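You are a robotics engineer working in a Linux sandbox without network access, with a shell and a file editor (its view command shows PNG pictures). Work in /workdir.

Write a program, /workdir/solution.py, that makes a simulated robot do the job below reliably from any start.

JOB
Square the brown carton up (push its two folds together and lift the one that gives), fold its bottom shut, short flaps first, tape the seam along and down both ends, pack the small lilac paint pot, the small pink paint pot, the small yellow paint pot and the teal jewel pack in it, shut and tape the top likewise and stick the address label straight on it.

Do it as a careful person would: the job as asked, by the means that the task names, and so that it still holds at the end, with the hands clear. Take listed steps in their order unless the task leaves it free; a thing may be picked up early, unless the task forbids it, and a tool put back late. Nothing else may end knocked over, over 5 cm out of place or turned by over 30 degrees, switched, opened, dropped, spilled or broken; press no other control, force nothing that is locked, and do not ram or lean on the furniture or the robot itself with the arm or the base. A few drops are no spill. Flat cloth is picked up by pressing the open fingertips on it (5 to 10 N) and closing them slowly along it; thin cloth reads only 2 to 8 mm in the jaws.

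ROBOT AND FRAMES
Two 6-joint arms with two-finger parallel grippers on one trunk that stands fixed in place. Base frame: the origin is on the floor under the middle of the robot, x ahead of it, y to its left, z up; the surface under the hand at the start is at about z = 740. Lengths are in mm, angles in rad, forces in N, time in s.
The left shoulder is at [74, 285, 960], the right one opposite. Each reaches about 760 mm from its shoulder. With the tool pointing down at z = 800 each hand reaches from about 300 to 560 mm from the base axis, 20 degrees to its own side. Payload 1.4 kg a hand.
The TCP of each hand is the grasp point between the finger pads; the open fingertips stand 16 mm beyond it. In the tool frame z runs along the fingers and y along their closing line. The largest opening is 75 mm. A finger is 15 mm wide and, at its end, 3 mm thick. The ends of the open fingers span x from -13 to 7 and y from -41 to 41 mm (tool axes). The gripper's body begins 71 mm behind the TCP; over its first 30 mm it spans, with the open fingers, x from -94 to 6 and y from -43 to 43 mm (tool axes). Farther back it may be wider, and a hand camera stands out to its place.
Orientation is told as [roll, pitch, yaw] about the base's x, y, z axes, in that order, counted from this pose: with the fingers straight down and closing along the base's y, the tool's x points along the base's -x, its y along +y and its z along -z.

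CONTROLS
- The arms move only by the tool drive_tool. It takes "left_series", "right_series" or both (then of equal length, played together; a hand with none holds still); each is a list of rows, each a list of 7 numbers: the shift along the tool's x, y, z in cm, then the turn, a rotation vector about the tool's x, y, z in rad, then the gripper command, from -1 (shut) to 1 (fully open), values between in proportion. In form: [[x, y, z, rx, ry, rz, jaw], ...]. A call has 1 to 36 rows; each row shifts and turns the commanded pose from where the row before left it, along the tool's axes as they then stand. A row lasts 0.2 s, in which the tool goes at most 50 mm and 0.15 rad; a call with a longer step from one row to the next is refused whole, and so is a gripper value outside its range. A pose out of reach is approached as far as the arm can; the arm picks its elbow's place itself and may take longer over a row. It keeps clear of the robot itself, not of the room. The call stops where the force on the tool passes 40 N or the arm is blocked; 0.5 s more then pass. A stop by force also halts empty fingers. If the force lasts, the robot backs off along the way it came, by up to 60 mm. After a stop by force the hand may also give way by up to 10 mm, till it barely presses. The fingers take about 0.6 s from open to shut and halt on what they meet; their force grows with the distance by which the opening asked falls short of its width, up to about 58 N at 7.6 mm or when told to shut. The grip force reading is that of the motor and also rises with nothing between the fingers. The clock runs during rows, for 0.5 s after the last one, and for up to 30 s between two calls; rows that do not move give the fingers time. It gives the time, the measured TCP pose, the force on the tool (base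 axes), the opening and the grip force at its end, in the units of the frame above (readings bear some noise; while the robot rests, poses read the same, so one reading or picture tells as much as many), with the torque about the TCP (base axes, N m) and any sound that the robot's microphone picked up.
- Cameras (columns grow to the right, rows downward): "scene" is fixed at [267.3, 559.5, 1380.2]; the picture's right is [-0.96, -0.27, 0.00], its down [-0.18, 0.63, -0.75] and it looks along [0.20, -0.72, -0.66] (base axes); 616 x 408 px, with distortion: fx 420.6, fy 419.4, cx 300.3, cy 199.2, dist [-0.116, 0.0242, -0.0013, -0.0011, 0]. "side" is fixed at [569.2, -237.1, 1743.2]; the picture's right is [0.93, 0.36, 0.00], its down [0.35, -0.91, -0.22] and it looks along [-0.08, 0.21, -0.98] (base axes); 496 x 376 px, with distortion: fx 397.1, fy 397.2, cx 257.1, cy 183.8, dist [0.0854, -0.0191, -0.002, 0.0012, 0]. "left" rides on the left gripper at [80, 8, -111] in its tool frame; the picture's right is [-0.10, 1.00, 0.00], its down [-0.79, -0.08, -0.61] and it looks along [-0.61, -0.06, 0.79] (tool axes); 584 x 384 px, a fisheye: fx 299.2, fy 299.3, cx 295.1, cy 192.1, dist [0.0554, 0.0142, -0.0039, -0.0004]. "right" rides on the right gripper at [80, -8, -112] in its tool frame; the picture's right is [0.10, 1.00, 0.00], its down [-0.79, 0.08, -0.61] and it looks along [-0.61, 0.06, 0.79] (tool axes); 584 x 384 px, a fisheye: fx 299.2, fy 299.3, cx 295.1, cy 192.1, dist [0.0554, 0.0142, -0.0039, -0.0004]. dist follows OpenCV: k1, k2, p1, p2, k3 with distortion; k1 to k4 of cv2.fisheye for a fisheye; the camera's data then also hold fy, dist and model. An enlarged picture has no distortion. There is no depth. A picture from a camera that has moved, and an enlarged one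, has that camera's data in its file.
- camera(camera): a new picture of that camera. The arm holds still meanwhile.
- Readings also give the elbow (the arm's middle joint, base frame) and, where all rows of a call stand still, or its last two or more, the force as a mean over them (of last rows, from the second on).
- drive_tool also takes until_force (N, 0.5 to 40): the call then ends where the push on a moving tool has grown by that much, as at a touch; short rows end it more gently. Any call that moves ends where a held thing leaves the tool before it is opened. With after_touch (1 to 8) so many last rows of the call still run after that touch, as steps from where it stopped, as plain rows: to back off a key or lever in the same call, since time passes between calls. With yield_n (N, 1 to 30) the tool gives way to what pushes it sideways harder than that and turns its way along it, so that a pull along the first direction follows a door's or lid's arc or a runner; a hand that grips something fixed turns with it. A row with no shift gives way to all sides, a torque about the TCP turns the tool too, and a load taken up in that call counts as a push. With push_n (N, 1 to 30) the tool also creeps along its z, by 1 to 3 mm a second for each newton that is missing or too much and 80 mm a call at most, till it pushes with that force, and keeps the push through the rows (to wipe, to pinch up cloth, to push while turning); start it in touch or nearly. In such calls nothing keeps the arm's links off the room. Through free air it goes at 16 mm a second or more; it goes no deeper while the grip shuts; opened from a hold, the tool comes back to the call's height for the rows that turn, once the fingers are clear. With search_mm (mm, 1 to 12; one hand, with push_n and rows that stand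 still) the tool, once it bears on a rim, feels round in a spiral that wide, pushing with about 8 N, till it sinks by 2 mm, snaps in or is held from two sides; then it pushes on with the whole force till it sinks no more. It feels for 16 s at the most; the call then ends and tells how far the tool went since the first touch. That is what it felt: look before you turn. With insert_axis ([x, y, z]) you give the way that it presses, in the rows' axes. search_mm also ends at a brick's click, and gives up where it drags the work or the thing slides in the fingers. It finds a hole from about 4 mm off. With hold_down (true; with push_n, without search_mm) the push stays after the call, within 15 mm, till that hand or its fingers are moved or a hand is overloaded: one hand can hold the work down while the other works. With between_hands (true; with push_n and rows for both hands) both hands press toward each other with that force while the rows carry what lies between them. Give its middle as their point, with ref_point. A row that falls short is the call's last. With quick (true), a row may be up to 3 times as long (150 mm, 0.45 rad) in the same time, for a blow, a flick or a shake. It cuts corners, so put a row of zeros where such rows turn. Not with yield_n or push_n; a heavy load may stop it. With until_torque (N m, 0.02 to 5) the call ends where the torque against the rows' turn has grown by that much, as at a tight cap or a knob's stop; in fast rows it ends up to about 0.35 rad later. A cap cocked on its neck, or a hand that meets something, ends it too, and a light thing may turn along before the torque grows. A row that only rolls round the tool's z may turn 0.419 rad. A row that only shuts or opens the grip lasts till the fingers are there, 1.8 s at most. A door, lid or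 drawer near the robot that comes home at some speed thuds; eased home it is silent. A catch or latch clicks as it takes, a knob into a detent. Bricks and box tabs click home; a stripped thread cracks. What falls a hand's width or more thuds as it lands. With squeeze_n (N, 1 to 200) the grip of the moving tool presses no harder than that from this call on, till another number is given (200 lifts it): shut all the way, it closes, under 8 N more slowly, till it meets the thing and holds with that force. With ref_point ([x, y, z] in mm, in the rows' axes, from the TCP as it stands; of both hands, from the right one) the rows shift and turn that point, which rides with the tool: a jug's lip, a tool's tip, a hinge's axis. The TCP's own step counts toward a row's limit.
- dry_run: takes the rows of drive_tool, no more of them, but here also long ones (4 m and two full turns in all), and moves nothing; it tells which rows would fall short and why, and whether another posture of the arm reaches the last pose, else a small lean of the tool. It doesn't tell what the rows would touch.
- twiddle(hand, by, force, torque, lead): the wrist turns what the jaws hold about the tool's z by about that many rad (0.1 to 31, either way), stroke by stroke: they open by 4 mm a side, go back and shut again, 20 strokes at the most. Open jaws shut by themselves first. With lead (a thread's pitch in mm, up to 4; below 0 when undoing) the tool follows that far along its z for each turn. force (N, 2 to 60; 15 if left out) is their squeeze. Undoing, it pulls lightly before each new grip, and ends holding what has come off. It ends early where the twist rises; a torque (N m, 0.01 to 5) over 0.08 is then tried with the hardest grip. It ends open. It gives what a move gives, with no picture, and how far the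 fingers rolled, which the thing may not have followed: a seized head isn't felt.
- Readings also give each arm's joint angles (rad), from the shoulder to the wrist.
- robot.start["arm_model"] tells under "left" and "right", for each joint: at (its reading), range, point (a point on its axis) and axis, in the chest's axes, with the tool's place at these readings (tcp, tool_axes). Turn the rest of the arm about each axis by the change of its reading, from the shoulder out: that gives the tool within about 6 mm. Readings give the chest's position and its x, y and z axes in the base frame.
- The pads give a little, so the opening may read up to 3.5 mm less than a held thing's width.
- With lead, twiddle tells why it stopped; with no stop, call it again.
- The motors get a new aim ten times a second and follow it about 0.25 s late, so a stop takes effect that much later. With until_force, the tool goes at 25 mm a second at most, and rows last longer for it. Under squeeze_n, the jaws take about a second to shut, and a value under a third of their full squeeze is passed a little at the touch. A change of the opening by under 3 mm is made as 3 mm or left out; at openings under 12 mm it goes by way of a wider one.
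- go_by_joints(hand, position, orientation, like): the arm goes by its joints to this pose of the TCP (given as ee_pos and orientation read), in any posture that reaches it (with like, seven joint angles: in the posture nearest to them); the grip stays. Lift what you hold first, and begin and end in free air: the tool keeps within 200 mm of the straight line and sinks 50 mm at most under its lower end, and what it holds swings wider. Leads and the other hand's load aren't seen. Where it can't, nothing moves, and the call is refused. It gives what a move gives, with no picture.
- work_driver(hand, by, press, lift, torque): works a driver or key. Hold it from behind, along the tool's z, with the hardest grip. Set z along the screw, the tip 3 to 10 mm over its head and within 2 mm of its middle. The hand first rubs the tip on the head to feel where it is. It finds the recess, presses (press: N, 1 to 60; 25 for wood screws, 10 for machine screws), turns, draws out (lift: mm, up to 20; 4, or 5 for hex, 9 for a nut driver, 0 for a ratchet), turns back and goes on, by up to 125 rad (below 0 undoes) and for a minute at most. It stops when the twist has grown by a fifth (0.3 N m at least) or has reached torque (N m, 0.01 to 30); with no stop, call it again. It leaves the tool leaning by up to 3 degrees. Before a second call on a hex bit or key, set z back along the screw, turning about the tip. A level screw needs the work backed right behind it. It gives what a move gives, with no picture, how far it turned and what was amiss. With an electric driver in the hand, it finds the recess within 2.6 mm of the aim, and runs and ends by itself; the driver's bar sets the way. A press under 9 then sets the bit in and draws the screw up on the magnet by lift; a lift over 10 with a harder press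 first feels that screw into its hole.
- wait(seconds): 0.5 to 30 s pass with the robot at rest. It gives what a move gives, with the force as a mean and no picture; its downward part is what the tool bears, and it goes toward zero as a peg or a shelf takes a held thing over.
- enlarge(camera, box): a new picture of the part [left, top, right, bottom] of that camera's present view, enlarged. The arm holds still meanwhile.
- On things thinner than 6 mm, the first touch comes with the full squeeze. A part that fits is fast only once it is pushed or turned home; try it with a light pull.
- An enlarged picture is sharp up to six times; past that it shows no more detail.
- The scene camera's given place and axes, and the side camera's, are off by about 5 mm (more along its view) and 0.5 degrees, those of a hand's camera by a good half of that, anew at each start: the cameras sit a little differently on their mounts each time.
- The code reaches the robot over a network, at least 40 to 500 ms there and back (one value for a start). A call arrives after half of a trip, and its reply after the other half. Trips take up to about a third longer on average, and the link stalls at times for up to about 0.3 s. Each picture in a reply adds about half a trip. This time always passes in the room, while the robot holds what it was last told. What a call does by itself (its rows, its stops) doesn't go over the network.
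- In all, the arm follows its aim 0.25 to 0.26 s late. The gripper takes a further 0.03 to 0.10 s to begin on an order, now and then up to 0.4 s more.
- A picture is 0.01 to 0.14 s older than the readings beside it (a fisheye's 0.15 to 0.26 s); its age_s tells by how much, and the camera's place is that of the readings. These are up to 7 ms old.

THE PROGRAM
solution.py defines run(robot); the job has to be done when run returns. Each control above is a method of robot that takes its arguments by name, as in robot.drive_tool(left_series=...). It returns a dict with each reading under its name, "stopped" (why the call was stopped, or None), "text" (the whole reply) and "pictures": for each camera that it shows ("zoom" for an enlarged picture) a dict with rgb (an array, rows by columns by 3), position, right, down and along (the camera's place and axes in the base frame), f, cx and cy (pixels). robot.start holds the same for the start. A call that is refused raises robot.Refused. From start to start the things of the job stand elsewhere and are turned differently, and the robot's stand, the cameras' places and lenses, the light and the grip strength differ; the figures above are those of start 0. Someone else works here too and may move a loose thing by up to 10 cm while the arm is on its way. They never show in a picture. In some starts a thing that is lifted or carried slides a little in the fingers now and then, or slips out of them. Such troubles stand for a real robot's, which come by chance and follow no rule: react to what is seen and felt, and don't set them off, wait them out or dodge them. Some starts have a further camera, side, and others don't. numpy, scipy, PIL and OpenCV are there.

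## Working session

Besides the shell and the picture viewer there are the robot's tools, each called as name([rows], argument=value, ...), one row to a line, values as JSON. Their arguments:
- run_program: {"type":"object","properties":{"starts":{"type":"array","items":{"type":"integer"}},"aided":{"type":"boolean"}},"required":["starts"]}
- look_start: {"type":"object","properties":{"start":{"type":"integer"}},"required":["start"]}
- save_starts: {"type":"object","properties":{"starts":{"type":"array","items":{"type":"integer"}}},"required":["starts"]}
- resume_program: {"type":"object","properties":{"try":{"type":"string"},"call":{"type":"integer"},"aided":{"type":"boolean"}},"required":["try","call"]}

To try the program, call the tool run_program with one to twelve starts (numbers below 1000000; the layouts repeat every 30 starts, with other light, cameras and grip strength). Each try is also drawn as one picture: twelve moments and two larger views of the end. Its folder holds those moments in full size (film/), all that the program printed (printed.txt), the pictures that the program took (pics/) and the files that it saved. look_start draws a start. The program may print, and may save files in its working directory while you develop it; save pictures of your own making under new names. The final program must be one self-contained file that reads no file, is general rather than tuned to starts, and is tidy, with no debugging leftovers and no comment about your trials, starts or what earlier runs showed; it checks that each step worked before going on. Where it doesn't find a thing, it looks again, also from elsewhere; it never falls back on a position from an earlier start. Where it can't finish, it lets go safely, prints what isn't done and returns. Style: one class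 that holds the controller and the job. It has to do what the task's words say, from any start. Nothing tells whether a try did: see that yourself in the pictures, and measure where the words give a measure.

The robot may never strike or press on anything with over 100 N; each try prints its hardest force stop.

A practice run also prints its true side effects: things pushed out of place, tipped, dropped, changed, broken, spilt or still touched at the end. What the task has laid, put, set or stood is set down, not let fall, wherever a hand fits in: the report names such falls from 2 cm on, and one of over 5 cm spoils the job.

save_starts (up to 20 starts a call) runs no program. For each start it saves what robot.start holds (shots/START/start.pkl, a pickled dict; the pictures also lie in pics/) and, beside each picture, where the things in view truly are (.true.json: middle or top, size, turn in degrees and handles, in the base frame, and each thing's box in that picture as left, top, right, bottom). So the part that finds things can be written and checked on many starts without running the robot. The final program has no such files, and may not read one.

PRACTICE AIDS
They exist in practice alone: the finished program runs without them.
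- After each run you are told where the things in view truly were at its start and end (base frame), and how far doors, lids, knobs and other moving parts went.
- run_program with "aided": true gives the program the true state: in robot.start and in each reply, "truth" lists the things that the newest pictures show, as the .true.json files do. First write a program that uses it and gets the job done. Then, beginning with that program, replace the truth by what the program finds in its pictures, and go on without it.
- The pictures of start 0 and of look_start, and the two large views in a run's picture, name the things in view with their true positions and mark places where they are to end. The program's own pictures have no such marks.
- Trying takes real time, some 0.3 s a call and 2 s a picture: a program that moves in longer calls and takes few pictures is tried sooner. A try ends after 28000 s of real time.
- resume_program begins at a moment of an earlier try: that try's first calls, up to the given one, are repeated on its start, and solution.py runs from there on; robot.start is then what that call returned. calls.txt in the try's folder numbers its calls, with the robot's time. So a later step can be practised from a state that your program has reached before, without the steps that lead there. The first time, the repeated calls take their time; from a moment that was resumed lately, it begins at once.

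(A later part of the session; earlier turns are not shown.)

```bash
cd /workdir; cat dev/sm.sh dev/lg.sh; ls runs/120_start132 runs/119_start132 | head -40; cat x/e2.py | head -60
```

```text
#!/bin/bash
# sm.sh run... : troubles and notes of runs
for r in "$@"; do echo "=== $r"; grep -E '!!|note:|inside|== saved (square|shut|turn|pack|stick)' /workdir/runs/$r/log.txt | grep -vE "note: None heard: (snap|rip|rip, snap|snap, rip)$" | sed 's/\. / /g; s/\.\]/]/g; s/\[ */[/g; s/  */ /g; s/ at call / /; s/== saved //; s/out of reach, approached as far as the arm can/OOR/' | awk '/inside/{last=$0; next} {if(last!="" && /^pack/){print last; last=""} print}' | cut -c1-${W:-170} | awk '/^(square|shut|turn|pack|stick)/{printf "%s; ", $0; n=1; next} {if(n)print ""; n=0; print} END{if(n)print ""}'; done
#!/bin/bash
# lg.sh run_start [from-line-regex] [width] : compact log
sed -n "/${2:-saved mapped}/,\$p" /workdir/runs/$1/log.txt | grep -v "^  File\|^    *[~^]\+$" | sed 's/\. / /g; s/\.\]/]/g; s/\[ */[/g; s/  */ /g; s/\.0\b//g' | cut -c1-${3:-130}
runs/119_start132:
calls.txt
film
film.png
log.txt
pics
printed.txt
shots.pkl
solution.py
st_288.pkl
st_30.pkl
st_326.pkl
st_384.pkl
st_484.pkl
st_514.pkl
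st_572.pkl
st_807.pkl
views

runs/120_start132:
calls.txt
film
film.png
pics
printed.txt
solution.py
def walls_seen(s):
    c = s.places['carton']; G = turn('z', c.yaw); z = c.shape[0] - 25
    for sgn in (-1, 1):
        P = c.at + G @ vec(sgn * 114, 0, z); best = []
        for hand in HANDS:
            for az in range(-120, 121, 15):
                for tilt in (20, 40, 60):
                    for off in (-40, -20, 0, 20, 40):
                        R = aim(az, tilt); o, A = s.mount[hand]; d = R @ A @ unit(vec(math.tan(deg(off)), -.25, 1)); w = Way(P - 250 * d - R @ o, R, OPEN)
                        sc = -sgn * d @ G[:, 0]
                        if sc > .25 and s.solve(hand, w)[1] > .1: best.append((sc, hand, w))
        for sc, hand, w in sorted(best, key=lambda b: -b[0]):
            if s.ease(hand, [w]) > 14:
                s.travel(hold=5, **{hand: w}); s.look(hand); log('wall', sgn, hand, '%.2f' % sc, s.n); s.stand_by(hand); break
def run(robot):
    s = Dev(robot); spying(s); s.verbose = False; carry_on(s)
    for n in s.fixed: s.look(n)
    if len(s.done) == 8:
        with contextlib.suppress(Exception): walls_seen(s)
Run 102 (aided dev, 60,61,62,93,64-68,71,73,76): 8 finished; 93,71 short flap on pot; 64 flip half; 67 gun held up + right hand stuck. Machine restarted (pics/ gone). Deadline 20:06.
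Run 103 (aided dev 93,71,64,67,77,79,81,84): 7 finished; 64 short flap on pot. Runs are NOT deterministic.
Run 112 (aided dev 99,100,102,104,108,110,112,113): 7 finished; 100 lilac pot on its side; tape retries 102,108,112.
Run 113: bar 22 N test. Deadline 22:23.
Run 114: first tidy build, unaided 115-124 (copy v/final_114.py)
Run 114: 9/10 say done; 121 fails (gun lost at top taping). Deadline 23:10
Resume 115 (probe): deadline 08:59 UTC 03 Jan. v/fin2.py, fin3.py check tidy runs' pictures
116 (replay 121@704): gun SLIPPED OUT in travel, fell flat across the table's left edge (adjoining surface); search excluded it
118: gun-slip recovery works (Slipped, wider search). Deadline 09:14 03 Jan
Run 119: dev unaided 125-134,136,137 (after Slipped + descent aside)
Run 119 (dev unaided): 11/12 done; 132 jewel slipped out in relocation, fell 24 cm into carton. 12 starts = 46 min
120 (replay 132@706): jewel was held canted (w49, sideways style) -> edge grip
```

```bash
cd /workdir; cat src/c_motion.py
```

```text
class Packer:
    """The controller and the job."""

    def __init__(self, robot):
        self.robot = robot
        self.reply = robot.start
        self.fixed = [name for name in robot.start['pictures'] if name not in HANDS]
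        self.error = {name: np.zeros(18 if name in HANDS else 6) for name in (*HANDS, *self.fixed)}
        self.mount, self.clear, self.command, self.goal, self.bias = {}, {}, {}, {}, {}
        self.load = dict.fromkeys(HANDS)
        self.contact = dict.fromkeys(HANDS, 10 * UP)
        self.cargo = dict.fromkeys(HANDS)
        self.places, self.things, self.packed, self.heard = {}, {}, [], ''
        self.gun_grip, self.gun_home, self.gun_rest = GUN_GRIP, None, None
        self.table = self.held = self.hold = self.label_skew = None
        self.station, self.seam, self.stop, self.steer = None, None, None, 0
        self.closed, self.effort, self.slips = {'bottom': 0, 'top': 0}, 1.1, 0
        self.upset, self.adrift = False, set()
        for hand in HANDS:
            p, R = self.reading(hand)
            view = make_view(hand, robot.start['pictures'][hand])
            self.mount[hand] = (view.at - p) @ R, R.T @ view.R
            self.goal[hand] = Way(jaw=OPEN)
            self.adopt(hand)

    # ------------------------------------------------------------ motion

    def call(self, control, **arguments):
        reply = getattr(self.robot, control)(**arguments)
        if 'left_ee_pos' in reply:
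            self.reply = reply
            self.heard += ''.join(line for line in reply['text'].splitlines() if line.startswith('heard'))
        return reply

    def reading(self, hand):
        angles = Rotation.from_euler('xyz', self.reply[hand + '_orientation'])
        return vec(self.reply[hand + '_ee_pos']), angles.as_matrix() @ FINGERS_DOWN

    def width(self, hand):
        return self.reply[hand + '_width']

    def joints(self, hand):
        """The joints as read, and the torques that they bear."""
        q = inverse(hand, *self.reading(hand))[0]
        beyond = inverse(hand, *self.command[hand])[0] - q
        return q, own_weight(chain(hand, q)) + GAIN * (beyond - np.clip(beyond, -FRICTION, FRICTION) * .7)

    @staticmethod
    def deviation(error, torque):
        """True joint angles less those read."""
        return error[6:12] - FLEX * torque - PLAY * np.tanh(torque / GAIN / .01)

    def true_pose(self, hand, joints, error):
        p, R = chain(hand, joints[0] + self.deviation(error, joints[1]))[:2]
        return BASE[hand] + error[:3] + rot(error[3:6]) @ (p - BASE[hand]), rot(error[3:6]) @ R

    def pose(self, hand):
        return self.true_pose(hand, self.joints(hand), self.error[hand])

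    def solve(self, hand, pose):
        """The true joint angles for a pose, and their margin."""
        shift, tilt = self.error[hand][:3], rot(self.error[hand][3:6])
        return inverse(hand, BASE[hand] + (pose[0] - BASE[hand] - shift) @ tilt, tilt.T @ pose[1])

    def adopt(self, hand, known=True):
        """Take the place where a hand stands as its goal; unless it is known to be so, command it first.

        Where that is refused, the hand is adrift: its commands are off until it is adopted at a freer place.
        """
        self.command[hand] = self.reading(hand)
        self.adrift.discard(hand)
        if not known:
            try:
                self.call('go_by_joints', hand=hand, position=self.reply[hand + '_ee_pos'],
                          orientation=self.reply[hand + '_orientation'])
            except self.robot.Refused:
                self.adrift.add(hand)
        self.bias[hand] = np.zeros(6)
        self.goal[hand] = Way(*self.pose(hand), self.goal[hand].jaw, np.zeros(3))

    def order(self, hand, q, bias, force):
        """The pose to command so that the arm truly stands at q while it exerts the force."""
        c = chain(hand, q)
        torque = joint_torque(c, c.p + c.R @ self.contact[hand], force)
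        if self.load[hand]:
            weight, centre = self.load[hand]
            torque = torque + joint_torque(c, c.p + c.R @ centre, weight * UP)
        q = q + bias + torque / GAIN - self.deviation(self.error[hand], own_weight(c) + torque)
        return chain(hand, np.clip(q, Q_MIN + .004, Q_MAX - .004))[:2]

    @staticmethod
    def between(hand, a, b, count, by_joints=False):
        """So many even steps from pose a to pose b."""
        shares = np.arange(1, count + 1) / count
        if by_joints:
            qa, qb = inverse(hand, *a[:2])[0], inverse(hand, *b[:2])[0]
            return [chain(hand, qa + (qb - qa) * s)[:2] for s in shares[:-1]] + [tuple(b[:2])]
        w = rot_vector(a[1].T @ b[1])
        return [(a[0] + (b[0] - a[0]) * s, a[1] @ rot(w * s)) for s in shares]

    @staticmethod
    def stride(a, b, step, swing):
        return max(norm(b[0] - a[0]) / step, norm(rot_vector(a[1].T @ b[1])) / swing)

    def move(self, left=None, right=None, step=25, swing=.1, by_joints=False, hold=0, **options):
        """Lead the hands together through their waypoints; returns why they stopped, if they did.

        An arm that ends far behind its command counts as blocked, so such a move ends by dropping the lead for friction.
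        """
        routes = {h: w if isinstance(w, list) else [w] for h, w in zip(HANDS, (left, right)) if w is not None}
        paths = {h: [self.goal[h]] for h in routes}
        for i in range(max(map(len, routes.values()))):
            ends = {h: Way(*(old if new is None else new
                             for new, old in zip(Way(*route[min(i, len(route) - 1)]), paths[h][-1])))
                    for h, route in routes.items()}
            count = max(1, *(math.ceil(norm(ends[h].force - paths[h][-1].force) / 3) for h in routes))
            while True:
                legs = {h: self.between(h, paths[h][-1], ends[h], count, by_joints) for h in routes}
                excess = max(self.stride(a, b, step, swing)
                             for h in routes for a, b in zip([paths[h][-1]] + legs[h], legs[h]))
                if excess <= 1.001:
                    break
                count = max(count + 1, int(count * excess))
            for h in routes:
                forces = np.linspace(paths[h][-1].force, ends[h].force, count + 1)[1:]
                paths[h] += [Way(*pose, ends[h].jaw, force) for pose, force in zip(legs[h], forces)]
        plans, slack = {}, {}
        for h, path in paths.items():
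            path += [path[-1]] * hold
            solved = [self.solve(h, way) for way in path]
            if min(margin for _, margin in solved[1:]) < min(solved[0][1], 0) - .06:
                raise Trouble(f'a pose is out of the {h} arm\'s reach')
            bias, plans[h] = self.bias[h], []
            for (before, _), (q, _), way in zip(solved, solved[1:], path[1:]):
                bias = np.clip(bias + 4 * (q - before), np.minimum(bias, -FRICTION), np.maximum(bias, FRICTION))
                plans[h].append((self.order(h, q, bias, way.force), way, bias))
            slack[h] = self.order(h, q, -bias / 2, way.force), way, -bias / 2
        if max(norm(plan[-1][0][0] - plan[-1][1].p) for plan in plans.values()) > 65:
            plans = {h: plan + [plan[-1], slack[h]] for h, plan in plans.items()}
        return self.play(plans, **options)

    def play(self, plans, **options):
        """Send planned commands as rows, in as many calls as they take."""
        rows, states = {h: [] for h in plans}, {h: [] for h in plans}
        now = dict(self.command)
        for steps in zip(*plans.values()):
            count = 1 + int(max(self.stride(now[h], step[0], 49, .147) for h, step in zip(plans, steps)))
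            for h, (command, way, bias) in zip(plans, steps):
                for pose in self.between(h, now[h], command, count):
                    p, R = now[h]
                    rows[h].append(np.r_[(pose[0] - p) @ R / 10, rot_vector(R.T @ pose[1]),
                                         np.clip(2 * way.jaw / OPEN - 1, -1, 1)].tolist())
                    states[h].append((pose, way, bias))
                    now[h] = pose
        for first in range(0, len(rows[h]), 36):
            reply = self.call('drive_tool', **{h + '_series': rows[h][first:first + 36] for h in plans}, **options)
            for h in plans:
                self.command[h], self.goal[h], self.bias[h] = states[h][first:first + 36][-1]
            known = 'commanded pose is now' in reply['text']
            if reply['stopped'] or known or 'out of reach' in reply['text']:
                for h in HANDS if known else plans:
                    self.adopt(h, known and h in plans)
                return reply['stopped'] or 'ended early'
        return None

    def settle(self, *hands, tolerance=1.5, tries=2):
        """Work off what friction leaves between free hands and their goals."""
        for _ in range(tries):
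            plans = {}
            for h in hands:
                way, pose = self.goal[h], self.pose(h)
                if self.stride(pose, way, tolerance, .012) > 1:
                    q, bias = self.solve(h, way)[0], self.bias[h]
                    lack = q - self.solve(h, pose)[0]
                    bias = bias + np.clip(3 * lack, np.minimum(-FRICTION - bias, lack), np.maximum(FRICTION - bias, lack))
                    bias = np.clip(bias, -4 * FRICTION, 4 * FRICTION)
                    plans[h] = [(self.order(h, q, bias, way.force), way, bias)] * 2
            if not plans:
                return
            self.play(plans)

    def anchored(self, hand, legs):
        """Some legs, moved to where a hand has come to rest, so that it no longer strains toward its goal."""
        (p, R), goal = self.pose(hand), self.goal[hand]
        self.goal[hand], self.bias[hand] = goal._replace(p=p, R=R), np.zeros(6)
        return [[shifted(way, p - goal.p, R=R @ goal.R.T @ way.R) for way in leg] for leg in legs]

    def swing_to(self, left=None, right=None, hold=0):
        return self.move(left, right, step=45, swing=.14, by_joints=True, hold=hold)

    def spheres(self, hand, q, way=Way(), true=True):
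        """Spheres that cover an arm in a posture: as it truly stands, or as its controller takes it to."""
        jaw, error = self.goal[hand].jaw if way.jaw is None else way.jaw, self.error[hand]
        if not true:
            return body(chain(hand, q - error[6:12]), jaw)
        spheres = body(chain(hand, q), jaw, self.cargo[hand] if way.cargo is None else way.cargo)
        spheres[:, :3] = BASE[hand] + error[:3] + (spheres[:, :3] - BASE[hand]) @ rot(error[3:6]).T
        return spheres

    def gaps(self, hand, q, way, ignore=()):
        """Room (mm) that a posture leaves to the table, the chest, its own upper arm, the other arm and each thing."""
        def to_robot(spheres, true):
            tool, arm = np.split(spheres, [-len(ARM)])
            theirs = None if other in ignore else self.spheres(other, self.solve(other, self.goal[other])[0], true=true)
            return vec(clearance(spheres, CHEST).min() + 3 + 5 * true, min(clearance(tool, SHOULDER[hand]).min() + 8, apart(tool, arm[:6])),
                       math.inf if theirs is None else apart(spheres, theirs) - (8 if true else 20))

        other, own = HANDS[hand == 'left'], self.spheres(hand, q, way)
        robot = to_robot(own, True)
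        if robot.min() < 45:
            robot = np.minimum(robot, to_robot(self.spheres(hand, q, way, False), False))
        heights = own[:, 2] - own[:, 3] - TABLE
        if 'table' in ignore:
            heights[:2 * len(FINGER)] += 28
            heights[2 * len(FINGER) + len(PALM):-len(ARM)] += 28
        return np.r_[heights.min(), robot, room(own, [b for name, blocks in self.things.items() if name not in ignore for b in blocks])]

    def ease(self, hand, ways, ignore=(), floor=-math.inf):
        """The least room that some poses leave, with 0.01 rad to a joint's limit counted as 1 mm.

        It is not worked out in full once it falls to the floor.
        """
        least, postures = math.inf, []
        for way in ways:
            q, margin = self.solve(hand, way)
            least = min(least, 100 * margin - 100 * (margin < 0))
            postures.append(q)
            if least <= floor:
                return least
        for q, way in zip(postures, ways):
            least = min(least, self.gaps(hand, q, way, ignore).min())
            if least <= floor:
                break
        return least

    def route(self, hand, way, shyness=.1):
        """Waypoints that lead a hand to a pose round everything known; it draws away from what its ends are close to."""
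        now = self.goal[hand]
        wide = Way(jaw=max(now.jaw, way.jaw or 0))
        start, end = self.solve(hand, now)[0], self.solve(hand, way)[0]
        ends = [(q, self.gaps(hand, q, wide) - 3) for q in (start, end)]
        enough = np.full(len(ends[0][1]), 22.)
        enough[1:4] += 80 * max(shyness - .1, 0)

        def span(a, b):
            return abs((b - a) * vec(400, 400, 400, 240, 200, 160)).max()

        def fits(q):
            need = np.min([gaps + shyness * max(span(q, at) - 25, 0) for at, gaps in ends], 0)
            outreach = (chain(hand, q).origins[4] - BASE[hand]) @ heading(-SIDE[hand] * math.degrees(q[0]))
            bent = q[2] >= min(.7, start[2], end[2])
            return outreach > 70 and bent and (self.gaps(hand, q, wide) >= np.minimum(need, enough)).all()

        def free(a, b):
            return all(fits(a + (b - a) * share) for share in (np.arange(2 + span(a, b) // 12) * .618 + .5) % 1)

        def pose_of(q):
            return Way(*self.true_pose(hand, (q, np.zeros(6)), np.r_[self.error[hand][:6], np.zeros(6)]), way.jaw)

        if free(start, end):
            return [way]
        rng = np.random.default_rng(0)
        seen = [start], [end]
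        lifted = [self.solve(hand, shifted(pose, lift * UP))[0] for lift in (70, 140, 220, 300) for pose in (now, way)]
        for k in range(400 if shyness else 1500):
            q = (start, end, (start + end) / 2)[k % 3] + rng.normal(size=6) * min(.15 + k / 300, .9) + vec(0, -.2, 0, 0, 0, 0)
            q = np.clip(lifted[k] if k < len(lifted) else q, Q_MIN + .1, Q_MAX - .1)
            if not fits(q) or norm(self.solve(hand, pose_of(q))[0] - q) > .1:
                continue
            for side in (0, 1):
                if free(seen[side][0], q):
                    for mate in sorted(seen[1 - side], key=lambda m: norm(m - q) + norm(m - seen[1 - side][0]))[:4]:
                        if free(q, mate):
                            vias = (mate, q) if side else (q, mate)
                            return [pose_of(via) for via in vias if via is not start and via is not end] + [way]
                    seen[side].append(q)
        if shyness:
            return self.route(hand, way, 0)
        raise Trouble(f'the {hand} arm finds no way round the things on the table')

    def travel(self, hold=0, **ways):
        """Take one hand after the other to its pose, first the one whose pose is freer of the other arm.

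        A hand that runs into something goes back the way it came.
        """
        leeway = {hand: self.gaps(hand, self.solve(hand, way)[0], way)[3] for hand, way in ways.items()}
        order = sorted(ways, key=leeway.get, reverse=True)
        if leeway[order[0]] < 12 and len(order) > 1:
            self.stand_by(order[1])
        for hand in order:
            for shyness in (.1, .3, .5):
                start, route = self.goal[hand], self.route(hand, ways[hand], shyness)
                if not self.swing_to(**{hand: route}, hold=hold):
                    break
                if self.load[hand] and not self.holds_gun():
                    raise Slipped('the tape gun has slipped out of the fingers')
            else:
                raise HeldUp(f'the {hand} arm is held up on its way')
            if hand in self.adrift:
                self.adopt(hand, False)
                self.swing_to(**{hand: route[-1]}, hold=hold)
            if self.stride(self.pose(hand), self.goal[hand], 38, .2) > 1:
                self.adopt(hand, False)
                self.swing_to(**{hand: route[-2::-1] + [start]})
                raise HeldUp(f'the {hand} hand has run into something')

    def stand_by(self, hand):
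        if self.stride(self.goal[hand], PARK[hand], 20, .2) > 1:
            self.travel(**{hand: PARK[hand]._replace(jaw=OPEN if self.cargo[hand] is None else 0)})

    def grip(self, hand, jaw, **options):
        return self.move(**{hand: Way(jaw=jaw)}, hold=4, **options)

    def begin(self):
        """Make the commanded poses known, then clear the table's view."""
        for h in HANDS:
            self.adopt(h, False)
        self.swing_to(**PARK)
```

```bash
cd /workdir; grep -n "jewel" runs/119_start132/log.txt | head -30; grep -c . runs/119_start132/log.txt; for s in 125 126 127 128; do echo == $s; grep -nE "w ?4[6-9]|w ?5[01]" runs/119_start$s/log.txt | head -5 | cut -c1-160; done; sed -n 1,80p dev/tail.py
```

```text
6:#30   saw jewel pack (648 -186 115°)  m0.62
433:#687 t1260 >> put_in jewel pack 1
434:#687 t1260 >>> take jewel pack
435:#693   saw jewel pack (650 -185 114°)  m0.61
436:#698   saw jewel pack (648 -186 114°)  m0.58
440:#705 t1291 >>> convey jewel pack
442:#709 t1300 >>> relocate jewel pack
443:#709 t1300 >>>> take jewel pack 0
444:!! TROUBLE pack the goods Trouble('the jewel pack is not to be seen') [('pack', 2480), ('_put', 2803), ('put_in', 2455), ('relocate', 1617), ('take', 1520), ('locate', 1296)]
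449:#731 t1325 >> relocate jewel pack 0
450:#731 t1325 >>> take jewel pack 0
451:!! TROUBLE pack the goods Trouble('the jewel pack is not to be seen') [('set_up', 1899), ('position', 1672), ('make_room', 1661), ('relocate', 1617), ('take', 1520), ('locate', 1296)]
456:#753 t1349 >> relocate jewel pack 0
457:#753 t1349 >>> take jewel pack 0
458:!! TROUBLE pack the goods Trouble('the jewel pack is not to be seen') [('set_up', 1899), ('position', 1672), ('make_room', 1661), ('relocate', 1617), ('take', 1520), ('locate', 1296)]
475
== 125
78:#150   leg 1 l err [-2.  2.  2.] F [-4.  0.  1.] w0 r err [-5. -1.  0.] F [ 0. -1.  2.] w51 
80:#154   leg 2 l err [1. 1. 1.] F [1. 7. 6.] w0 r err [-4.  1. -1.] F [-0. -5.  3.] w51 
82:#157   leg 3 l err [2. 1. 0.] F [-4.  3.  3.] w0 r err [-7.  1. -4.] F [-6. -6.  3.] w49 
84:#159   leg 4 l err [ 0.  1. -4.] F [-1.  0. -2.] w0 r err [ -6.   7. -10.] F [-3. -0.  7.] w49 
86:#162   leg 5 r err [-7. -9. -5.] F [-4. -6.  8.] w49 
== 126
66:#116   leg 1 l err [-4. -0. -1.] F [1. 0. 1.] w0 r err [-5.  0. -0.] F [0. 0. 2.] w51 
68:#120   leg 2 l err [ 4. -0. -0.] F [-1.  5.  6.] w0 r err [-0. 10.  3.] F [-5. -3.  1.] w51 
70:#123   leg 3 l err [ 3. -1. -0.] F [-4.  1.  3.] w0 r err [-4.  9. -3.] F [-5. -6.  2.] w49 
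72:#125   leg 4 l err [ 2. -1. -4.] F [-0. -1. -3.] w0 r err [-4. 12. -6.] F [-4. -1.  6.] w49 
74:#128   leg 5 r err [ -8. -14.  -6.] F [-5. -7.  8.] w49 
== 127
42:#75   leg 1 l err [-10.   3.  -5.] F [-0.  1.  3.] w0 r err [-5.  0.  2.] F [ 0. -2.  1.] w50 
44:#79   leg 2 l err [-3.  1.  1.] F [-5.  9. 15.] w0 r err [-8.  4. -6.] F [ 1. -2.  2.] w50 
46:#82   leg 3 l err [-1. -0. -0.] F [2. 2. 4.] w0 r err [-5.  4. -1.] F [-4. -5.  3.] w50 
48:#84   leg 4 l err [7. 3. 3.] F [-0. -2. -3.] w0 r err [-7.  8. -7.] F [-2. -1.  7.] w50 
50:#87   leg 5 r err [ -6. -10.  -4.] F [-4. -7.  7.] w50 
== 128
66:#125   leg 1 l err [-2.  2. -1.] F [-4.  1.  1.] w0 r err [-3.  3.  1.] F [-0. -1.  2.] w51 
70:#132   leg 3 l err [4. 1. 0.] F [-4.  3.  3.] w0 r err [-10.   0.  -5.] F [-5. -6.  4.] w49 
72:#134   leg 4 l err [ 1. -3. -2.] F [-1. -2. -2.] w0 r err [-10.  -2. -20.] F [-1. -0.  4.] w49 
74:#137   leg 5 r err [ -7. -14.  -6.] F [-4. -6.  9.] w49 
76:#141   leg 6 r err [ 1.  0. -5.] F [ 0.  1. -3.] w49 


# ================================================================ DEV ONLY
import pickle, re, sys, os, time, traceback
np.set_printoptions(precision=1, suppress=True, linewidth=170)
LOG = open('log.txt', 'a')
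def log(*a): print(*a, file=LOG, flush=True)
class Dev(Packer):
    n = 0; T = {}; verbose = False
    def call(s, control, **k):
        r = super().call(control, **k); s.n += 1
        s.T = dict(s.T, **{t['name']: t for t in r.get('truth', [])}); s.fresh = {t['name']: t for t in r.get('truth', [])}
        if 'left_ee_pos' in r:
            notes = [l for l in r['text'].split('\n') if l.strip() and not re.match(r'(t:|left_|right_|chest|left joints|right joints|pictures|hardest|stops so)', l)]
            if (notes or r['stopped']) and not (len(notes) == 1 and 'rip' in notes[0]): log(f'#{s.n} note:', repr(r['stopped']), *notes)
        return r
    def move(s, left=None, right=None, **k):
        st = super().move(left, right, **k)
        if s.verbose: s.report(*[h for h, w in zip(HANDS, (left, right)) if w is not None])
        return st
    def look(s, name):
        v = super().look(name); os.makedirs('views', exist_ok=True); keep(f'views/{s.n:03d}_{name}', (v, s.fresh)); return v
    def report(s, *hands):
        for h in hands:
            p, R = s.pose(h); log(f'#{s.n}', h[0], 'at', p, 'err', p - s.goal[h].p, 'rot', np.degrees(rot_vector(R @ s.goal[h].R.T)), 'F', vec(s.reply.get(h + '_mean force', s.reply[h + '_ft_force'])), 'w', s.width(h))
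    def save(s, name=''):
        d = {k: v for k, v in s.__dict__.items() if k not in ('robot', 'reply', 'spy', 'move')}
        pickle.dump(pack(d), open(f'st_{s.n}.pkl', 'wb')); log('== saved', name, 'at call', s.n, 't', s.reply['t'])
    def restore(s, run, n): s.__dict__.update(unpack(pickle.load(open(f'/workdir/runs/{run}/st_{n}.pkl', 'rb'))))
    def bl(s, *a):
        T = getattr(s, 'fresh', {}); o = ''
        for n, t in sorted(T.items(), key=lambda x: x[0].split()[::-1]):
            if 'now' in t and abs(t['now']) > 1.5 and not (n.endswith('wall') and abs(t['now'] - 90) < 3): o += ' ' + ''.join(w[0] for w in n.split()[2:]).rstrip('f') + '=%d' % t['now']
        t = T.get('brown carton inside'); c = T.get('brown carton')
        log(f'#{s.n}', *a, 'T:', o, t and (t['top'], t['yaw']), c and c.get('tilt'))
def pack(x):
    if isinstance(x, tuple) and hasattr(x, '_fields'): return ('__nt__', type(x).__name__, [pack(v) for v in x])
    if isinstance(x, dict): return {k: pack(v) for k, v in x.items()}
    if isinstance(x, (list, tuple)): return type(x)(pack(v) for v in x)
    return x
def unpack(x):
    if isinstance(x, tuple) and len(x) == 3 and isinstance(x[0], str) and x[0] == '__nt__': return globals()[x[1]](*[unpack(v) for v in x[2]])
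    if isinstance(x, dict): return {k: unpack(v) for k, v in x.items()}
    if isinstance(x, (list, tuple)): return type(x)(unpack(v) for v in x)
    return x
def keep(name, x): pickle.dump(pack(x), open(name + '.pkl', 'wb'))
def fetch(f): return unpack(pickle.load(open(f, 'rb')))
def resume(robot, run=None, n=0):
    s = Dev.__new__(Dev); s.robot = robot; s.reply = robot.start
    s.contact = dict.fromkeys(HANDS, 10 * UP); s.cargo = dict.fromkeys(HANDS); s.things = {}; s.adrift = set()
    if run: s.restore(run, n); return s
    shots, s.mount, s.T, s.fixed = fetch('/workdir/runs/040_start24/shots.pkl'); s.error, s.clear = fetch('/workdir/v/err24.pkl')
    s.command, s.bias, s.load, s.n = {}, {}, dict.fromkeys(HANDS), n; s.goal = {h: Way(jaw=robot.start[h + '_width']) for h in HANDS}
    for h in HANDS:
        s.call('go_by_joints', hand=h, position=s.reply[h + '_ee_pos'], orientation=s.reply[h + '_orientation'])
    for h in HANDS: s.adopt(h)
    return s
def zoom(s, name, P, w=80):
    v = s.__dict__.setdefault('fx', {}).get(name) if name in s.fixed else None
    if v is None: v = s.fx[name] = s.look(name)
    hh, ww = v.rgb.shape[:2]; u, t = project(v, P); u = np.clip(u, w, ww - w); t = np.clip(t, w * hh / ww, hh - w * hh / ww)
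    return s.call('enlarge', camera=name, box=[int(u - w), int(t - w * hh / ww), int(u + w), int(t + w * hh / ww)])['pictures']['zoom']
def boxT(s):
    t = s.T.get('brown carton inside'); return vec(t['top']), t['yaw']
def marg(h, ways): return min(inverse(h, w[0], w[1])[1] for w in ways)
def peek(s, hand, P, d, az, tilt, roll=0):
    "hand pose whose camera has P a little above its picture centre, d away"
    R = aim(az, tilt, roll); o, A = s.mount[hand]
    return Way(vec(P) - R @ (A @ unit(vec(0, -.3, 1))) * d - R @ o, R, OPEN)
def ortho(v, o, G, x0, x1, y0, y1, z, k=.5):
    "plane z of frame (o,G); x to the right, y up; ticks every 10/50"
    im = lookup(v.rgb, project(v, grid(o + G @ vec(x0, y1, z), G[:, 0] * k, -G[:, 1] * k, (x1 - x0) / k, (y1 - y0) / k)), cv2.INTER_CUBIC).copy()
    for x in range(-(-x0 // 10) * 10, x1, 10):
        for y in range(-(-y0 // 10) * 10, y1, 10):
            cv2.circle(im, (int((x - x0) / k), int((y1 - y) / k)), 1 if x % 50 == 0 and y % 50 == 0 else 0, (255, 255, 0), -1)
        if x % 50 == 0: cv2.putText(im, str(x), (int((x - x0) / k) - 8, 10), 0, .33, (255, 255, 255))
    for y in range(-(-y0 // 50) * 50, y1, 50): cv2.putText(im, str(y), (0, int((y1 - y) / k) + 3), 0, .33, (255, 255, 255))
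    return im
def show(ims, cols=2, name='a'):
    h, w = max(i.shape[0] for i in ims), max(i.shape[1] for i in ims); W = np.zeros((h * -(-len(ims) // cols), w * cols, 3), np.uint8)
```

```bash
cd /workdir; for s in 125 126 127 128 129 130 131 132 133 134 136 137; do echo == $s; awk '/take jewel/{f=1} /take (lilac|pink|yellow)|set_up|saved/{f=0} f' runs/119_start$s/log.txt | grep -E "take jewel|leg [23]|convey|note|set_down|lower" | sed 's/\. / /g; s/\.\]/]/g; s/\[ */[/g; s/  */ /g; s/ r err.*\] w/ w/' | cut -c1-60 | tr '\n' ';' | sed 's/#[0-9]* //g; s/t[0-9]* >*//g; s/jewel pack//g'; echo; done; sed -n 425,450p runs/119_start132/log.txt | cut -c1-200
```

```text
== 125
 take  0;leg 2 w66 ;leg 3 w44 ; set_down; convey ;leg 2 w44 ;leg 3 w56 ;leg 2 l err [1 2 1] F [-2 7 6] w0 w0 ;leg 3 l err [1 2 1] F [1 5 5] w0 w0 ;leg 2 l err [1 1 1] F [1 7 6] w0 w51 ;leg 3 l err [2 1 0] F [-4 3 3] w0 w49 ;leg 2 l err [-2 3 -0] F [-3 8 4] w0 w0 ;leg 3 l err [5 1 7] F [-5 3 -0] w0 w0 ; take ;leg 2 w66 ;leg 3 w48 ; convey ; lower_into ;leg 2 w48 ;leg 3 w56 ;
== 126
 take  0;leg 2 w66 ;leg 3 w44 ; set_down; convey ;leg 2 w44 ;leg 3 w56 ;leg 2 l err [-7 -0 2] F [-2 -1 10] w0 w0 ;leg 3 l err [4 1 2] F [6 1 6] w0 w0 ;leg 2 l err [-7 3 1] F [-2 0 11] w0 w0 ;leg 3 l err [24 -3 5] F [-4 -1 3] w0 w0 ;leg 2 l err [-3 -1 -0] F [-2 4 4] w0 w0 ;leg 3 l err [-3 -2 -0] F [-5 2 3] w0 w0 ;leg 2 l err [4 -0 -0] F [-1 5 6] w0 w51 ;leg 3 l err [3 -1 -0] F [-4 1 3] w0 w49 ;leg 2 l err [-5 -0 -2] F [1 8 -1] w0 w0 ;leg 3 l err [-1 -1 0] F [-5 4 -1] w0 w0 ; take ;leg 2 w66 ;leg 3 w44 ; convey ; lower_into ;leg 2 w44 ;leg 3 w56 ;
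== 127
 take ;leg 2 w66 ;leg 3 w44 ; convey ; lower_into ;leg 2 w44 ;leg 3 w56 ;
== 128
 take ;leg 2 w75 ;leg 3 w47 ; convey ; lower_into ;leg 2 w47 ;leg 3 w56 ;
== 129
 take  0;leg 2 w66 ;leg 3 w45 ; set_down; convey ;leg 2 w45 ;leg 3 w56 ; take ;leg 2 w66 ;leg 3 w45 ; convey ; lower_into ;leg 2 w45 ;leg 3 w56 ;leg 2 l err [1 0 -0] F [-6 9 3] w0 w0 ;leg 3 l err [5 -1 -0] F [-5 3 -0] w0 w0 ;leg 2 l err [3 1 1] F [5 5 2] w0 w0 ;leg 3 l err [5 -3 1] F [-2 4 -0] w0 w0 ;leg 2 l err [3 1 3] F [-6 11 4] w0 w0 ;leg 3 l err [4 -4 1] F [-6 6 -0] w0 w0 ;leg 2 l err [4 1 -0] F [8 4 -0] w0 w0 ;leg 3 l err [6 1 0] F [10 3 -1] w0 w0 ;
== 130
 take ;leg 2 w66 ;leg 3 w48 ; convey ; lower_into ;leg 2 w48 ;leg 3 w56 ;
== 131
 take ;leg 2 w66 ;leg 3 w44 ; convey ; lower_into ;leg 2 w44 ;leg 3 w56 ;
== 132
 take ;leg 2 w75 ;leg 3 w49 ; convey ;note: 'stopped in row 15 (righhand): the held thing l; take  0; take  0; take  0;
== 133
 take ;leg 2 w66 ;leg 3 w44 ; convey ; lower_into ;leg 2 w44 ;leg 3 w56 ;
== 134
 take  0;leg 2 w66 ;leg 3 w44 ; set_down; convey ;leg 2 w44 ;leg 3 w56 ; take ;leg 2 w66 ;leg 3 w44 ; convey ; lower_into ;leg 2 w44 ;leg 3 w56 ;
== 136
 take ;leg 2 w66 ;leg 3 w44 ; convey ; lower_into ;leg 2 w44 ;leg 3 w56 ;leg 2 l err [-1 -1 -3] F [-7 8 2] w0 w0 ;leg 3 l err [5 -3 -2] F [-5 5 0] w0 w0 ;leg 2 l err [2 1 -2] F [6 7 1] w0 w0 ;leg 3 l err [2 -5 -2] F [-4 3 -1] w0 w0 ;leg 2 l err [0 -1 -2] F [-7 10 4] w0 w0 ;leg 3 l err [6 -5 1] F [-5 6 -1] w0 w0 ;leg 2 l err [3 -0 -0] F [10 5 0] w0 w0 ;leg 3 l err [9 -2 0] F [-3 4 0] w0 w0 ;
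== 137
 take ;leg 2 w66 ;leg 3 w44 ; convey ; lower_into ;leg 2 w44 ;leg 3 w57 ;leg 2 l err [2 2 1] F [-6 9 2] w0 w0 ;leg 3 l err [7 0 1] F [-4 4 -0] w0 w0 ;leg 2 l err [4 3 -2] F [5 5 1] w0 w0 ;leg 3 l err [4 0 -2] F [-3 3 0] w0 w0 ;leg 2 l err [-1 0 -1] F [-6 9 3] w0 w0 ;leg 3 l err [6 -1 -0] F [-5 6 -1] w0 w0 ;leg 2 l err [6 4 1] F [10 4 0] w0 w0 ;leg 3 l err [12 1 4] F [-2 6 0] w0 w0 ;
#680   leg 3 l err [ 1. -1.  1.] F [-4.  3.  0.] w0 r err [-7.  5. -2.] F [-1. -4.  2.] w0 
#681 T:  None None
#682   leg 4 l err [1. 2. 2.] F [-7. -0.  1.] w0 r err [-3.  2. -3.] F [ 1.  2. -4.] w0 
#683 T:  None None
#687   saw carton (405 12 50°) [843.  87.  -1.   2.  -1.  -1.] m0.65
#687 T:  None None
#687 t1260 >> choose_station carton (380 -40 52°) 0 100
    station (405 12 50°) stay
#687 t1260 >> put_in jewel pack 1
#687 t1260 >>> take jewel pack
#693   saw jewel pack (650 -185 114°)  m0.61
#698   saw jewel pack (648 -186 114°)  m0.58
#699   leg 1 r err [-5.  1. -0.] F [2. 1. 2.] w74 
#702   leg 2 r err [-9. -2.  3.] F [2. 1. 8.] w75 
#705   leg 3 r err [ -5.  -2. -11.] F [-2. -1. -2.] w49 
#705 t1291 >>> convey jewel pack
#707 note: 'stopped in row 15 (right hand): the held thing left the tool; the commanded pose is now the measured one' heard: thud stopped in row 15 (right hand): the held thing left the tool; the comm
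#709 t1300 >>> relocate jewel pack
#709 t1300 >>>> take jewel pack 0
!! TROUBLE pack the goods Trouble('the jewel pack is not to be seen') [('pack', 2480), ('_put', 2803), ('put_in', 2455), ('relocate', 1617), ('take', 1520), ('locate', 1296)]
#729 t1318 > withdraw
#731 t1325 > pack
#731 t1325 >> choose_station carton (380 -40 52°) 0 70
    station (405 12 50°) stay
#731 t1325 >> relocate jewel pack 0
#731 t1325 >>> take jewel pack 0
```

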